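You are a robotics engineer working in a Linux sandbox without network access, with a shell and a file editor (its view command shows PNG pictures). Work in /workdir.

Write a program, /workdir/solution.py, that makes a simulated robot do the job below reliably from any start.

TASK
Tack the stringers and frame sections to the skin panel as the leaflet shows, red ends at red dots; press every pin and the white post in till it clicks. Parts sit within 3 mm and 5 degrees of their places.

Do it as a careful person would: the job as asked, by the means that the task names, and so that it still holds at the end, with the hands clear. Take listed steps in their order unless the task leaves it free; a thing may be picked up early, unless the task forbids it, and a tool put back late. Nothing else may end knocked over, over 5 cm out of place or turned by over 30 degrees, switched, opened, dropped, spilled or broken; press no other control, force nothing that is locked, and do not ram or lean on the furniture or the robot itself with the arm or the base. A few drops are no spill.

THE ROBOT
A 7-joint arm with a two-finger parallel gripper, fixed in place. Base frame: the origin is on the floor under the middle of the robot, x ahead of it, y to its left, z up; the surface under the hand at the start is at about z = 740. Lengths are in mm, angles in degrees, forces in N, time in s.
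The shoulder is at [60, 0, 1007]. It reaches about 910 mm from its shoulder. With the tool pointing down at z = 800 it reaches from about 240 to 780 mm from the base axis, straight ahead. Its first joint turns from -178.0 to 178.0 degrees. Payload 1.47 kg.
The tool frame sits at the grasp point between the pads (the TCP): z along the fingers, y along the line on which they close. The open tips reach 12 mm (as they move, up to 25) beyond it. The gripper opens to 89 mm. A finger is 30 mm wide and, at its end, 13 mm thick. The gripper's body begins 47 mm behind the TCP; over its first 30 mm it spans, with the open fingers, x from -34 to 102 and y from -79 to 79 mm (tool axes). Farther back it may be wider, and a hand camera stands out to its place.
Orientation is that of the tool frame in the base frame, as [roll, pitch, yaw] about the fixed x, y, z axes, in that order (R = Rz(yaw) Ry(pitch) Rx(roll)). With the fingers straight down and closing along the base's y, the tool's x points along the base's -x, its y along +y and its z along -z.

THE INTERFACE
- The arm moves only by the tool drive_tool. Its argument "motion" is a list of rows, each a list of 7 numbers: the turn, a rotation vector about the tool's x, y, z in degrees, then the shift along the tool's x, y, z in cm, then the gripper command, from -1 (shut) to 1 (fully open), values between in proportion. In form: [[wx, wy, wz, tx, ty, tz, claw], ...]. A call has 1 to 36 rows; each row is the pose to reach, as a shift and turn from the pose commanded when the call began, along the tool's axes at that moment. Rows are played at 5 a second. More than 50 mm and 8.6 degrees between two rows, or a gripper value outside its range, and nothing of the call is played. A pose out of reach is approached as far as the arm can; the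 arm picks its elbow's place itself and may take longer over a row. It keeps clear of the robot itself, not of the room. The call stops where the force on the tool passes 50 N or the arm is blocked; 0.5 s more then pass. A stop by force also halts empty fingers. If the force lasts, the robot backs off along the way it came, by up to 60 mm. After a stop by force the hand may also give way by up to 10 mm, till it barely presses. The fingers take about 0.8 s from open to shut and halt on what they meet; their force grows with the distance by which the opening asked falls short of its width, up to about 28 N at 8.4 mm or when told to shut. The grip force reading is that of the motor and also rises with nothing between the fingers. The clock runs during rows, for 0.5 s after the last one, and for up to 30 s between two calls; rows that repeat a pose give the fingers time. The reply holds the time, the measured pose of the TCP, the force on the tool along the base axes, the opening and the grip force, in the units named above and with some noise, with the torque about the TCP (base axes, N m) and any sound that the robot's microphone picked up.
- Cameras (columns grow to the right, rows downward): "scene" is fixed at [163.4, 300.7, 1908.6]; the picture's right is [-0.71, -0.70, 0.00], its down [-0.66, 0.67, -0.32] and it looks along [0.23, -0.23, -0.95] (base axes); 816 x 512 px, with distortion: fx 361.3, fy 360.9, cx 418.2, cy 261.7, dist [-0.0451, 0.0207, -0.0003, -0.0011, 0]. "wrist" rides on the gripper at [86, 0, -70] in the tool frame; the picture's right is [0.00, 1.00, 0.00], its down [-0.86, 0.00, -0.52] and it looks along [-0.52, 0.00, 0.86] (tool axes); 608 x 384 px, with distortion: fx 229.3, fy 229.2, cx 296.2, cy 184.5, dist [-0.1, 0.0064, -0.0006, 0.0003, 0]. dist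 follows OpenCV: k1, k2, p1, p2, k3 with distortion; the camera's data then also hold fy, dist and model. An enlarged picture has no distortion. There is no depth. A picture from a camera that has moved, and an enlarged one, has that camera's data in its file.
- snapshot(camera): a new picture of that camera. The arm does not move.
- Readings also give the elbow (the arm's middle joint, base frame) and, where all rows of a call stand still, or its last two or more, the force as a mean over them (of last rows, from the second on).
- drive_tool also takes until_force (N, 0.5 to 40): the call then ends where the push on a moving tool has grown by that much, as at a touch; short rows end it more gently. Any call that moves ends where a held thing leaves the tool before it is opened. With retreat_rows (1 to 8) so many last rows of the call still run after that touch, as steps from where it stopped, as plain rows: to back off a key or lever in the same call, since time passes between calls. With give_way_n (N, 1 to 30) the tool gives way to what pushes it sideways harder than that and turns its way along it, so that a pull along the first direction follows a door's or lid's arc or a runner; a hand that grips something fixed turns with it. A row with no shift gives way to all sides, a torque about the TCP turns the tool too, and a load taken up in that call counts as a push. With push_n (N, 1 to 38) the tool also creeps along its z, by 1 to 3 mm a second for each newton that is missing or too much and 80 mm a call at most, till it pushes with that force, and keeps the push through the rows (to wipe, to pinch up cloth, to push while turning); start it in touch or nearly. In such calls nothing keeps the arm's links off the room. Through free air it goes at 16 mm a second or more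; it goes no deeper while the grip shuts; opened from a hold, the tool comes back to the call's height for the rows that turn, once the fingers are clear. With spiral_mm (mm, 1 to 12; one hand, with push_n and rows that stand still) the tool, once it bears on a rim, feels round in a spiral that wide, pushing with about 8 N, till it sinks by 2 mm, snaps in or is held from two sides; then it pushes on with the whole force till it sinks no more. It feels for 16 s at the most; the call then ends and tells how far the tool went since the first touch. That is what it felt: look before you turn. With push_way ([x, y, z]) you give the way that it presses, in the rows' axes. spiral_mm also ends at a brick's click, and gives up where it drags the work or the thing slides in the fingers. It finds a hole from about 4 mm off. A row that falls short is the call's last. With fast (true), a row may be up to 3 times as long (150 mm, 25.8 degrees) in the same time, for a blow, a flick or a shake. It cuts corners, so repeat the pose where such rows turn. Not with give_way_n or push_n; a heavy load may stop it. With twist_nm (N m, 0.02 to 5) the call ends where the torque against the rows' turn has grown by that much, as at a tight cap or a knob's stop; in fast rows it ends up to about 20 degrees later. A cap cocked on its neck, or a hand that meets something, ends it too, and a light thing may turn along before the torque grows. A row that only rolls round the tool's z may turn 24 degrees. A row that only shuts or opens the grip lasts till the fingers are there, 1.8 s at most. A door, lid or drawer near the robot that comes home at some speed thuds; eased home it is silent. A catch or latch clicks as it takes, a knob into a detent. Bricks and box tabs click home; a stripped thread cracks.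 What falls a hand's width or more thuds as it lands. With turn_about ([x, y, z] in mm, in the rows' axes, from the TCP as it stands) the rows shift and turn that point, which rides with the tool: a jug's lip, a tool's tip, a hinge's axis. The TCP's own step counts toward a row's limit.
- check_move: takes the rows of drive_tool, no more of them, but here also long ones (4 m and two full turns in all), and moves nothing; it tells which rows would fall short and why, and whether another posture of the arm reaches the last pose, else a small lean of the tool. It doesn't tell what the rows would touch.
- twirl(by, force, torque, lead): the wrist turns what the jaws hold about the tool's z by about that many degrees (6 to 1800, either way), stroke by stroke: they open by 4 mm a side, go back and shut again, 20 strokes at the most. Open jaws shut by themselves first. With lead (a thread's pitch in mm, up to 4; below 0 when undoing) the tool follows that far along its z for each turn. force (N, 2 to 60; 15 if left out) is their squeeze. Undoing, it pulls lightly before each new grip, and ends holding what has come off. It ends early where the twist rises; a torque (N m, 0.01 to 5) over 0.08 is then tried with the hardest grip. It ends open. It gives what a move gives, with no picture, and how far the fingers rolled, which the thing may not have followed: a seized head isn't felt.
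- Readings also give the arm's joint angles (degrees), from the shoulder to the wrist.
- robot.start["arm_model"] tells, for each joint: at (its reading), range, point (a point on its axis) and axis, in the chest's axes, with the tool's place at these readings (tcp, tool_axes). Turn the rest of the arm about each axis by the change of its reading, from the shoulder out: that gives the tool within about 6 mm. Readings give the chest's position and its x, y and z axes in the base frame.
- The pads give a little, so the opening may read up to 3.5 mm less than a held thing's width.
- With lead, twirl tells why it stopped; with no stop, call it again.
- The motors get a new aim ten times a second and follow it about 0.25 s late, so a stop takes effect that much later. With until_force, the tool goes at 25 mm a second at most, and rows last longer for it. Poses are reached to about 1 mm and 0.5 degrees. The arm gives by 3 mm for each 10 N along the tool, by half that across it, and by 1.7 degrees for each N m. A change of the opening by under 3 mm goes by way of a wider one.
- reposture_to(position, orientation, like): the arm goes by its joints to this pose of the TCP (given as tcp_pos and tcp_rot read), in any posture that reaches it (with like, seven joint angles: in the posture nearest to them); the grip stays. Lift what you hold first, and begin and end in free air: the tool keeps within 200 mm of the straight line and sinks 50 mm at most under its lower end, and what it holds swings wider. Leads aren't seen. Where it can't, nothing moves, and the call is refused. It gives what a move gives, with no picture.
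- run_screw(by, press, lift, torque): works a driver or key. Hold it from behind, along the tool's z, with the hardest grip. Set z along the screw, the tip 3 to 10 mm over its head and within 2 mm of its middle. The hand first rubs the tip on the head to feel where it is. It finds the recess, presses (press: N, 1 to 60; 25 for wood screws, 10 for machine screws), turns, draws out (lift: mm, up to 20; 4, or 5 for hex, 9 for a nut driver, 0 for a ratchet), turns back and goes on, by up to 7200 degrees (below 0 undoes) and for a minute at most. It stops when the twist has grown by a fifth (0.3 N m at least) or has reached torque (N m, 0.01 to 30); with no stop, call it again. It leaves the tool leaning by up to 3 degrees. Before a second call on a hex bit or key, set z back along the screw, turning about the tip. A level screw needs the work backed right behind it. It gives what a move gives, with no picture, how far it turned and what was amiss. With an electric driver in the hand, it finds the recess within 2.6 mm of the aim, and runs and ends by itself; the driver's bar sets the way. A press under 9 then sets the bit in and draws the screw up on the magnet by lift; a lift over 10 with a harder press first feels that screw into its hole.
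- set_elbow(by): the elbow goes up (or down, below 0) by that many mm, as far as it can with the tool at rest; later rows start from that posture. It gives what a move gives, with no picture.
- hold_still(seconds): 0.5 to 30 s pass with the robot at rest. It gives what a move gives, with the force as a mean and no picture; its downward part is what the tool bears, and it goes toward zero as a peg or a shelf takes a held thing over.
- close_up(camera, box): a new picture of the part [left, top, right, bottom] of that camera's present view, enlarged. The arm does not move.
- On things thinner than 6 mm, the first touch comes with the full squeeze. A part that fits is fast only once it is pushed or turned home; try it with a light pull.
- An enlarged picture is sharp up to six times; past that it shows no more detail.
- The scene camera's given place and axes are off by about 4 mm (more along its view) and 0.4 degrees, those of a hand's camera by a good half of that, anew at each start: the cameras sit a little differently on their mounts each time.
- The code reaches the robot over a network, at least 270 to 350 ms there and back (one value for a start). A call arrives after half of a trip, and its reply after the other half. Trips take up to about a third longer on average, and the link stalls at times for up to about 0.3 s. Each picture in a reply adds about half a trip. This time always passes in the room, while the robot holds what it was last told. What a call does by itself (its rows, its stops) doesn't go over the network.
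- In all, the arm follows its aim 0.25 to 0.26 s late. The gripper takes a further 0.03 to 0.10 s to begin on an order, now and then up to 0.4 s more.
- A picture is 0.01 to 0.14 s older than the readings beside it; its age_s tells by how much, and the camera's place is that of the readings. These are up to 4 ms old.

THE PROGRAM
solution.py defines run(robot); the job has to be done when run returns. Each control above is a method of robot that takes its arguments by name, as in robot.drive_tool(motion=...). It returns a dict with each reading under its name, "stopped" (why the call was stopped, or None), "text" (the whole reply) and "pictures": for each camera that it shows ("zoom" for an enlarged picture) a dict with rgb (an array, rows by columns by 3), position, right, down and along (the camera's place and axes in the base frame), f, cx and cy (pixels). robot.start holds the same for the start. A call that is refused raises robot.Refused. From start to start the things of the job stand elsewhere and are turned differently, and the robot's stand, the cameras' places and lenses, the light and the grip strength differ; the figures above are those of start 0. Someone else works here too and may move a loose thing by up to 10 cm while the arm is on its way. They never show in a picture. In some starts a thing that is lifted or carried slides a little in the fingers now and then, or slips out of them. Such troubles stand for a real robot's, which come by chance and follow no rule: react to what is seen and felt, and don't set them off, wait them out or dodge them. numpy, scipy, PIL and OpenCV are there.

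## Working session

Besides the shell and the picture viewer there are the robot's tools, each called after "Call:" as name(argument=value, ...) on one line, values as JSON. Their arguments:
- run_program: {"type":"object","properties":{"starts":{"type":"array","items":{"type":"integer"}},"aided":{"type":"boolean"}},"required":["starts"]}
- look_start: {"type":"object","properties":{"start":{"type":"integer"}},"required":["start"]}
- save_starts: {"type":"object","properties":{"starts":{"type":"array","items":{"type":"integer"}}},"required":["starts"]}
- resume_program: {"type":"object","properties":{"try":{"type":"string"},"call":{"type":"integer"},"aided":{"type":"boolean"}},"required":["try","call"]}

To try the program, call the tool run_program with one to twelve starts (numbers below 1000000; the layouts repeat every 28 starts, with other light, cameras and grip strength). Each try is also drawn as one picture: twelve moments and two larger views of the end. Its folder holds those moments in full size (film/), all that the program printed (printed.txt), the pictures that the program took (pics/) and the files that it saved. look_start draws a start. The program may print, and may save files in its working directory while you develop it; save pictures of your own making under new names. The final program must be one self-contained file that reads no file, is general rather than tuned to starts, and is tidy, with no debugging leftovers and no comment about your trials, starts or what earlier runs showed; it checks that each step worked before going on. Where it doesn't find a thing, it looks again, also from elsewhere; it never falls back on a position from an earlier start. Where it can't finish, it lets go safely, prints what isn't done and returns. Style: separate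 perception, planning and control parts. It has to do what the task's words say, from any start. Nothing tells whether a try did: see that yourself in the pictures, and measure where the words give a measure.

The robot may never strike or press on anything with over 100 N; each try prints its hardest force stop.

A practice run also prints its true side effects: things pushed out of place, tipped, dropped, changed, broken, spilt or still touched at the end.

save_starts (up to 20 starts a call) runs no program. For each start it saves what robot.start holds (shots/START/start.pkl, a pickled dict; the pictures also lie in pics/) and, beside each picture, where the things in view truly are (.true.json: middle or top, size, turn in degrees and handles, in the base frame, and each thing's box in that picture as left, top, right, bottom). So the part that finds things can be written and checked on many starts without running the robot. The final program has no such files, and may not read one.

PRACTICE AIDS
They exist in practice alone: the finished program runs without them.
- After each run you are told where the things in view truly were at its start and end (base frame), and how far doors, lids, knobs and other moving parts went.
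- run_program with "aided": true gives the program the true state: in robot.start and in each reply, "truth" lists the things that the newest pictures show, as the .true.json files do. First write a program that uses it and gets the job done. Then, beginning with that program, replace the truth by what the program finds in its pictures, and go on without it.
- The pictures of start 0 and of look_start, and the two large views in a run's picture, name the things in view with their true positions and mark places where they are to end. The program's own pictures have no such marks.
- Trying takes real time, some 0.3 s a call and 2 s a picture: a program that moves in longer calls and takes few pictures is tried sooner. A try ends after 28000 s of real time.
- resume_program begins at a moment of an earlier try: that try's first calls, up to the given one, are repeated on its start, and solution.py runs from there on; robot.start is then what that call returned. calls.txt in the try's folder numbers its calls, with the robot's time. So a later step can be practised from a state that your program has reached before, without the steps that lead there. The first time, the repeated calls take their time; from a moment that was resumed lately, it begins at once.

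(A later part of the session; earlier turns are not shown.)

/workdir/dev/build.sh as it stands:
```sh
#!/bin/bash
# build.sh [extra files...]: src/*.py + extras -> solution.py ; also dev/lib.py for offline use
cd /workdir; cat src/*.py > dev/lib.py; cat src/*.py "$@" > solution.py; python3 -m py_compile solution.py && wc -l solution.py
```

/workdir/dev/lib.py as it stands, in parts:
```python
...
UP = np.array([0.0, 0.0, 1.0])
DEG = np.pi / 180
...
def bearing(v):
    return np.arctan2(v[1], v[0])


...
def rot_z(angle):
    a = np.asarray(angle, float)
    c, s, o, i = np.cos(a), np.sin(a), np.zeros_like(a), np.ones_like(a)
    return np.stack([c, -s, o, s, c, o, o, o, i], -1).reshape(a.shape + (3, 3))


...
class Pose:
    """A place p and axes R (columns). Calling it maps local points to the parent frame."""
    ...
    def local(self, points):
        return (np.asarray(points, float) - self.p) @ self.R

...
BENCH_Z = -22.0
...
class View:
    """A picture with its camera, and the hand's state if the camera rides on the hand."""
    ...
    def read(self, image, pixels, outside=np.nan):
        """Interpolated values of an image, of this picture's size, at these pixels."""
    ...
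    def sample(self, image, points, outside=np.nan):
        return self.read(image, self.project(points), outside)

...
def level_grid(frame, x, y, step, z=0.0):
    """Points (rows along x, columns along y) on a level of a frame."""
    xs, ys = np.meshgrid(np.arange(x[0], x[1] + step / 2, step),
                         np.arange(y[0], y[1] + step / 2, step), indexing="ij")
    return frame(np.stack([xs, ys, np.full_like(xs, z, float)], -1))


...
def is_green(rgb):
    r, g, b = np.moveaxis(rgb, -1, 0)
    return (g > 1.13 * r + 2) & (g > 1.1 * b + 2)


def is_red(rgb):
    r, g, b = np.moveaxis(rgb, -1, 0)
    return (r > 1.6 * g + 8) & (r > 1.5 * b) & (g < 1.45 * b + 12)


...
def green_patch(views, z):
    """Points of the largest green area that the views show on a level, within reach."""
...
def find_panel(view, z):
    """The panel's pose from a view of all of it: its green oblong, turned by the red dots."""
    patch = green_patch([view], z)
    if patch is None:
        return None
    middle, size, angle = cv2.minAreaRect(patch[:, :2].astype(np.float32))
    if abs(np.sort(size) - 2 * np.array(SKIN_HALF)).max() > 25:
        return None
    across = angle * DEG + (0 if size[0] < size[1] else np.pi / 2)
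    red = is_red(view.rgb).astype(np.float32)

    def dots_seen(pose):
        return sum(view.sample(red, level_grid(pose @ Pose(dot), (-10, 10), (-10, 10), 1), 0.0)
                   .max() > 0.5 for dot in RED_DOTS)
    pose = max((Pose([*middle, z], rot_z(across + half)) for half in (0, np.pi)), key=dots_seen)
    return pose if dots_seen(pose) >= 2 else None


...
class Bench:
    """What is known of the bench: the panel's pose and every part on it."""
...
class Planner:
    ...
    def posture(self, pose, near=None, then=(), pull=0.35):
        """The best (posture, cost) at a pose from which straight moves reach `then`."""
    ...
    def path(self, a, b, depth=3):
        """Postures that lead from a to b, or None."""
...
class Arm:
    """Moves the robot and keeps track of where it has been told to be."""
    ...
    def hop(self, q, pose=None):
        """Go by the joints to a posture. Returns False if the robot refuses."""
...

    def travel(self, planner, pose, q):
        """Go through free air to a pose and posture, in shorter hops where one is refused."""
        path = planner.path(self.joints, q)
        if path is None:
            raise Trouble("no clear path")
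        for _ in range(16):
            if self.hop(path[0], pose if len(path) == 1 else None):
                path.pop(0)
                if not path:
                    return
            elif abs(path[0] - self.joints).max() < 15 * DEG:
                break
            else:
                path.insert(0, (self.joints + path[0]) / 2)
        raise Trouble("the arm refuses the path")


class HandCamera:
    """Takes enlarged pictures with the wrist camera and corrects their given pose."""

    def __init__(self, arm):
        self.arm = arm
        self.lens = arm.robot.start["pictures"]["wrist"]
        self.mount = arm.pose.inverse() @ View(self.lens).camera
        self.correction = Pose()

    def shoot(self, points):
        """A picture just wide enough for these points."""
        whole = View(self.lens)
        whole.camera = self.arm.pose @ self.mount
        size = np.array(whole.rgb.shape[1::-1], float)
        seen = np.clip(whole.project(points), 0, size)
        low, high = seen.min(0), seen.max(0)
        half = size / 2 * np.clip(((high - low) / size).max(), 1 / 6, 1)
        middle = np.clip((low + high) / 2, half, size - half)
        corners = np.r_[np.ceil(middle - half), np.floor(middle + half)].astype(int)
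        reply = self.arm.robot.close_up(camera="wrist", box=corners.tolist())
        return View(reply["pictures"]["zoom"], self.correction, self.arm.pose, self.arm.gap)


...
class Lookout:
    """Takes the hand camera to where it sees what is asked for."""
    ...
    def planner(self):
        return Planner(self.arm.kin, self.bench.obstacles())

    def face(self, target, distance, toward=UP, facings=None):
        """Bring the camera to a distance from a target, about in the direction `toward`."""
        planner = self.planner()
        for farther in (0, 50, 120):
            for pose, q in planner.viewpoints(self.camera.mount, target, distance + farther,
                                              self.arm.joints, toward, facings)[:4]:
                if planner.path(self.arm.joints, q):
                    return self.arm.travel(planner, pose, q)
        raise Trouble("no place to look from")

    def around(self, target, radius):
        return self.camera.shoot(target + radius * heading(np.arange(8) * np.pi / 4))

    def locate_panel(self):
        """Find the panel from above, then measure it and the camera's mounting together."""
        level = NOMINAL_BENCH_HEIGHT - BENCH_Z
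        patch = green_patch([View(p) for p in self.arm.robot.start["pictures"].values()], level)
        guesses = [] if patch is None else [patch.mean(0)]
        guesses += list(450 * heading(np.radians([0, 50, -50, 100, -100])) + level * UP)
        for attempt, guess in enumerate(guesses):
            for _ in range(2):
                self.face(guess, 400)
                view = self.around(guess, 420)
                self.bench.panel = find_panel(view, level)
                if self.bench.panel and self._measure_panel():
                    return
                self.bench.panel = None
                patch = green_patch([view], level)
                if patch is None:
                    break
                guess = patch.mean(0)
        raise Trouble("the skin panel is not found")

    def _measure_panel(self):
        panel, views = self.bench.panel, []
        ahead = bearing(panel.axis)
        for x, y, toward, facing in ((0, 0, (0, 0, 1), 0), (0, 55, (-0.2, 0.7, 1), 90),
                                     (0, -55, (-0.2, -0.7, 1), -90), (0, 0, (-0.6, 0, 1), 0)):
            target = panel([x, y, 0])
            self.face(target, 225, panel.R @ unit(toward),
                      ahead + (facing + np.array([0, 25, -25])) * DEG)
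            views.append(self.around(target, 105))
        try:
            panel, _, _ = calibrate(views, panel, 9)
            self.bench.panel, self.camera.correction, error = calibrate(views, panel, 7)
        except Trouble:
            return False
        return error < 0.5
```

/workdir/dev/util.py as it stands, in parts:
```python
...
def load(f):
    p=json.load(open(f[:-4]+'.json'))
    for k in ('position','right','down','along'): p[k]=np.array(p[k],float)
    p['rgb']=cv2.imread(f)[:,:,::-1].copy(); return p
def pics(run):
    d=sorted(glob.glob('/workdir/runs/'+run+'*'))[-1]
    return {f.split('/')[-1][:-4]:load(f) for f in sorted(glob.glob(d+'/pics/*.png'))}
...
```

```bash
cd /workdir && cat >> dev/util.py <<'EOF'
def true_panel(s):
    from lib import Pose,rot_z
    T=json.load(open(f'/workdir/shots/{s}/pics/000_scene.true.json'))['things']+json.load(open(f'/workdir/shots/{s}/pics/000_wrist.true.json'))['things']
    fr=[t for t in T if t['name']=='frame section']
    a=np.radians(round((fr[0]['yaw']+90)/45)*45); R=rot_z(a)
    c=max((np.array(t['centre']) for t in fr),key=lambda c:c@R[:,1])
    return Pose(np.r_[(c+R@[-35.3,236,0])[:2],762.4],R)
EOF
cat > dev/t1.py <<'EOF'
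import sys; sys.path.insert(0,'dev')
from lib import *; from util import *
for s in list(range(14))+[28,34,35,56]:
    st=pickle.load(open(f'shots/{s}/start.pkl','rb')); P=true_panel(s); out=[]
    for c in ('scene','wrist'):
        v=View(st['pictures'][c])
        a=v.sample(v.rgb,level_grid(P,(-110,110),(-160,160),5)).reshape(-1,3); a=a[~np.isnan(a[:,0])]
        if len(a)<100: out.append('-'); continue
        ratio=np.log(a[:,1]+1)-np.log(a[:,0]+1); a=a[ratio>=np.percentile(ratio,70)]
        m=np.median(a,0)
        w=np.nanmedian(v.sample(v.rgb,level_grid(P,(-190,400),(420,620),5,-22)).reshape(-1,3),0)
        out.append(f"{m.round()} g/r {m[1]/m[0]:.2f} g/b {m[1]/m[2]:.2f} wood {w.round()} g/r {w[1]/w[0]:.2f}")
    print(s,P.p[:2].round(),round(bearing(P.axis)/DEG),*out,sep=' | ')
EOF
python3 dev/t1.py 2>&1 | grep -v Warn
```

```text
  return fnb._ureduce(a, func=_nanmedian, keepdims=keepdims,
0 | [441. -73.] | 0 | [ 93. 120.  89.] g/r 1.29 g/b 1.35 wood [170. 164. 118.] g/r 0.97 | [ 91. 113.  79.] g/r 1.25 g/b 1.43 wood [186. 168. 118.] g/r 0.90
1 | [476.  33.] | 0 | [106. 134. 104.] g/r 1.26 g/b 1.29 wood [176. 168. 125.] g/r 0.96 | [116. 140.  99.] g/r 1.22 g/b 1.42 wood [213. 190. 136.] g/r 0.89
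2 | [582. -73.] | 0 | [106. 126.  92.] g/r 1.19 g/b 1.37 wood [179. 162. 113.] g/r 0.91 | [122. 151. 104.] g/r 1.24 g/b 1.45 wood [238. 215. 153.] g/r 0.91
3 | [441.  69.] | 0 | [71. 88. 56.] g/r 1.24 g/b 1.56 wood [165. 147.  98.] g/r 0.90 | [ 99. 115.  84.] g/r 1.17 g/b 1.38 wood [191. 170. 118.] g/r 0.89
4 | [441. -73.] | 0 | [106. 130.  99.] g/r 1.22 g/b 1.31 wood [186. 173. 126.] g/r 0.93 | [ 96. 122.  87.] g/r 1.28 g/b 1.40 wood [185. 172. 126.] g/r 0.93
5 | [476. 104.] | 0 | [116. 143. 113.] g/r 1.23 g/b 1.27 wood [194. 184. 137.] g/r 0.95 | [ 87. 110.  78.] g/r 1.26 g/b 1.41 wood [171. 156. 113.] g/r 0.91
6 | [413. 310.] | 45 | [106. 127.  97.] g/r 1.19 g/b 1.31 wood [196. 184. 132.] g/r 0.94 | [119. 137.  99.] g/r 1.15 g/b 1.38 wood [211. 181. 121.] g/r 0.86
7 | [476.  33.] | 0 | [110. 132.  99.] g/r 1.21 g/b 1.33 wood [189. 172. 124.] g/r 0.91 | [ 97. 124.  89.] g/r 1.28 g/b 1.40 wood [186. 172. 125.] g/r 0.92
8 | [ 476. -108.] | 0 | [111. 132. 102.] g/r 1.19 g/b 1.29 wood [188. 174. 128.] g/r 0.93 | [144. 167. 118.] g/r 1.16 g/b 1.41 wood [254. 234. 167.] g/r 0.92
9 | [ 441. -144.] | 0 | [ 99. 115.  82.] g/r 1.16 g/b 1.40 wood [167. 149.  99.] g/r 0.89 | [ 93. 113.  78.] g/r 1.22 g/b 1.46 wood [190. 169. 117.] g/r 0.89
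10 | [413. 310.] | 45 | [106. 134. 100.] g/r 1.26 g/b 1.33 wood [190. 181. 132.] g/r 0.95 | [125. 156. 108.] g/r 1.25 g/b 1.44 wood [nan nan nan] g/r nan
11 | [476.  33.] | 0 | [ 87. 105.  76.] g/r 1.20 g/b 1.38 wood [161. 147. 101.] g/r 0.91 | [116. 144.  99.] g/r 1.23 g/b 1.46 wood [221. 200. 137.] g/r 0.91
12 | [512.  69.] | 0 | [ 95. 109.  82.] g/r 1.14 g/b 1.32 wood [167. 150. 104.] g/r 0.90 | [115. 144. 103.] g/r 1.26 g/b 1.41 wood [211. 196. 140.] g/r 0.93
13 | [441.  69.] | 0 | [ 90. 108.  83.] g/r 1.20 g/b 1.30 wood [165. 152. 108.] g/r 0.92 | [106. 132.  99.] g/r 1.24 g/b 1.33 wood [203. 189. 138.] g/r 0.93
28 | [441. -73.] | 0 | [ 96. 119.  88.] g/r 1.25 g/b 1.35 wood [173. 163. 115.] g/r 0.94 | [105. 136.  95.] g/r 1.29 g/b 1.43 wood [195. 181. 127.] g/r 0.93
34 | [413. 310.] | 45 | [ 91. 105.  73.] g/r 1.16 g/b 1.43 wood [167. 149.  98.] g/r 0.89 | [ 98. 124.  82.] g/r 1.27 g/b 1.51 wood [nan nan nan] g/r nan
35 | [476.  33.] | 0 | [139. 158. 108.] g/r 1.14 g/b 1.46 wood [235. 206. 136.] g/r 0.88 | [112. 141.  95.] g/r 1.26 g/b 1.48 wood [213. 196. 136.] g/r 0.92
56 | [441. -73.] | 0 | [ 91. 115.  87.] g/r 1.26 g/b 1.32 wood [170. 161. 117.] g/r 0.94 | [ 80. 104.  77.] g/r 1.29 g/b 1.36 wood [160. 150. 108.] g/r 0.94
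```

```bash
cd /workdir && python3 - <<'EOF'
import re
p='src/20_view.py'; s=open(p).read()
s=s.replace("return (g > 1.13 * r + 2) & (g > 1.1 * b + 2)","return (g > 1.05 * r + 1) & (g > 1.14 * b) & (g < 1.85 * b)")
open(p,'w').write(s)
p='src/25_panel.py'; s=open(p).read()
s=s.replace("""    red = is_red(view.rgb).astype(np.float32)
""","""    red = (view.rgb[..., 0] + 10) / (view.rgb[..., 1] + 10)
""").replace("""level_grid(pose @ Pose(dot), (-10, 10), (-10, 10), 1), 0.0)
                   .max() > 0.5""","""level_grid(pose @ Pose(dot), (-7, 7), (-7, 7), 1), 0.0)
                   .max() > 1.25""")
open(p,'w').write(s)
p='src/70_lookout.py'; s=open(p).read()
s=s.replace("""                if planner.path(self.arm.joints, q):
                    return self.arm.travel(planner, pose, q)
""","""                if self.arm.travel(planner, pose, q):
                    return
""").replace("(0, 0, (-0.6, 0, 1), 0)","(0, 0, (0.6, 0, 1), 0)").replace("(-0.2, 0.7, 1)","(0, 0.7, 1)").replace("(-0.2, -0.7, 1)","(0, -0.7, 1)").replace("for attempt, guess in enumerate(guesses):","for guess in guesses:")
open(p,'w').write(s)
p='src/60_arm.py'; s=open(p).read()
a=s.index("    def travel("); b=s.index("class HandCamera")
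s=s[:a]+'''    def travel(self, planner, pose, q):
        """Go through free air to a pose and posture. Returns whether the arm got there."""
        path = planner.path(self.joints, q) or []
        refusals = 0
        while path and refusals < 4:
            if self.hop(path[0], pose if len(path) == 1 else None):
                path.pop(0)
                if not path:
                    return True
            else:
                refusals += 1
                path.insert(0, (self.joints + path[0]) / 2)
        return False


'''+s[b:]
open(p,'w').write(s)
EOF
cat > dev/x_log.py <<'EOF'


import json, time
class Logged:
    """dev wrapper: logs calls, refusals and picture metadata"""
    def __init__(s, robot):
        s.r = robot; s.log = {'pics': [], 'refused': [], 'calls': []}; s.tag = ''; s.last = robot.start; s.truth = {}; s.n = 0
    def __getattr__(s, k):
        a = getattr(s.r, k)
        if k in ('start', 'Refused'): return a
        def call(**kw):
            s.n += 1
            try:
                r = a(**kw)
            except s.r.Refused as e:
                s.log['refused'].append(dict(n=s.n, k=k, kw=kw, q=s.last['joint angles'], why=str(e)))
                raise
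            if k == 'check_move': return r
            s.last = r
            s.log['calls'].append(dict(n=s.n, k=k, tag=s.tag, kw={x: (y if x != 'motion' else [len(y), y[-1]]) for x, y in kw.items()}, **{x: r.get(x) for x in ('time', 'tcp_pos', 'tcp_rot', 'contact_force', 'mean force', 'ft_torque', 'finger_gap', 'finger_force', 'joint angles', 'stopped', 'heard')}))
            if k in ('close_up', 'snapshot'):
                s.log['pics'].append(dict(n=s.n, tag=s.tag, truth=r.get('truth'), pos=r['tcp_pos'], rot=r['tcp_rot'], gap=r['finger_gap']))
            return r
        return call
    def save(s): json.dump(s.log, open('log.json', 'w'))
EOF
cat > dev/x_survey.py <<'EOF'


def run(robot):
    robot = Logged(robot)
    arm = Arm(robot); bench = Bench(); look = Lookout(arm, bench)
    t0 = time.time(); robot.tag = 'cal'
    try:
        look.locate_panel()
        P = bench.panel; C = look.camera.correction
        robot.log['panel'] = [P.p.tolist(), P.R.tolist()]; robot.log['corr'] = [C.p.tolist(), C.R.tolist()]
        print('panel', P.p.round(2), round(bearing(P.axis) / DEG, 2), 'corr', C.p.round(2), Rotation.from_matrix(C.R).as_rotvec(degrees=True).round(2))
        robot.tag = 'survey'
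        ahead = bearing(P.axis)
        for y in (-480, -230, 230, 480):
            look.face(P([70, y, BENCH_Z]), 370, UP, ahead + np.radians([0, 15, -15]))
            for x in (-80, 190):
                look.camera.shoot(P(np.array([(x + a, y + b, BENCH_Z) for a in (-135, 135) for b in (-170, 170)])))
        pins = {}
        for p in robot.log['pics']:
            for t in p['truth']:
                if 'pin' in t['name'] or 'post' in t['name']: pins[tuple(t['centre'])] = t
        robot.log['pins'] = list(pins.values())
        robot.tag = 'close'
        for c in sorted(pins, key=lambda c: -P.local(c)[1]):
            c = np.array(c)
            try:
                look.face(c, 190); look.around(c, 50)
            except Trouble as e: print('T', c, e)
        print(len(pins), 'pins')
    except Trouble as e:
        print('TROUBLE', e)
    robot.save()
    print('wall', round(time.time() - t0), 'robot', arm.reading['time'], 'refused', len(robot.log['refused']))
EOF
dev/build.sh dev/x_log.py dev/x_survey.py; cat > dev/t1.py <<'EOF'
import sys; sys.path.insert(0,'dev')
from lib import *; from util import *
for s in (0,1,3,8):
    P=pics(f'014_start{s}')
    v=View([p for k,p in P.items() if 'zoom' in k][0])
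    p=find_panel(v,762); print(p.p,bearing(p.axis)/DEG)
for s in list(range(14))+[28,34,35,56]:
    st=pickle.load(open(f'shots/{s}/start.pkl','rb')); P=true_panel(s)
    print(s,(green_patch([View(p) for p in st['pictures'].values()],762).mean(0)-P.p).round(),end=' ')
EOF
python3 dev/t1.py
```

```text
1006 solution.py
[442. -72. 762.] -1.4033418597069752e-14
[473.5  37.5 762. ] -1.4033418597069752e-14
[440.49993896  68.99996948 762.        ] -1.4033418597069752e-14
[ 475. -108.  762.] -1.4033418597069752e-14
0 [-5. -2. -0.] 1 [-2. -4. -0.] 2 [ 2.  0. -0.] 3 [ -3. -10.  -0.] 4 [ 2. -1. -0.] 5 [ 1. -1. -0.] 6 [15. -2. -0.] 7 [-2. -3. -0.] 8 [ 1. -2. -0.] 9 [ 1. -4. -0.] 10 [-2.  2. -0.] 11 [ 1.  2. -0.] 12 [ 0. -2. -0.] 13 [-1. -1. -0.] 28 [ 3.  3. -0.] 34 [ 1.  2. -0.] 35 [-0. -1. -0.] 56 [ 1.  5. -0.] 
```

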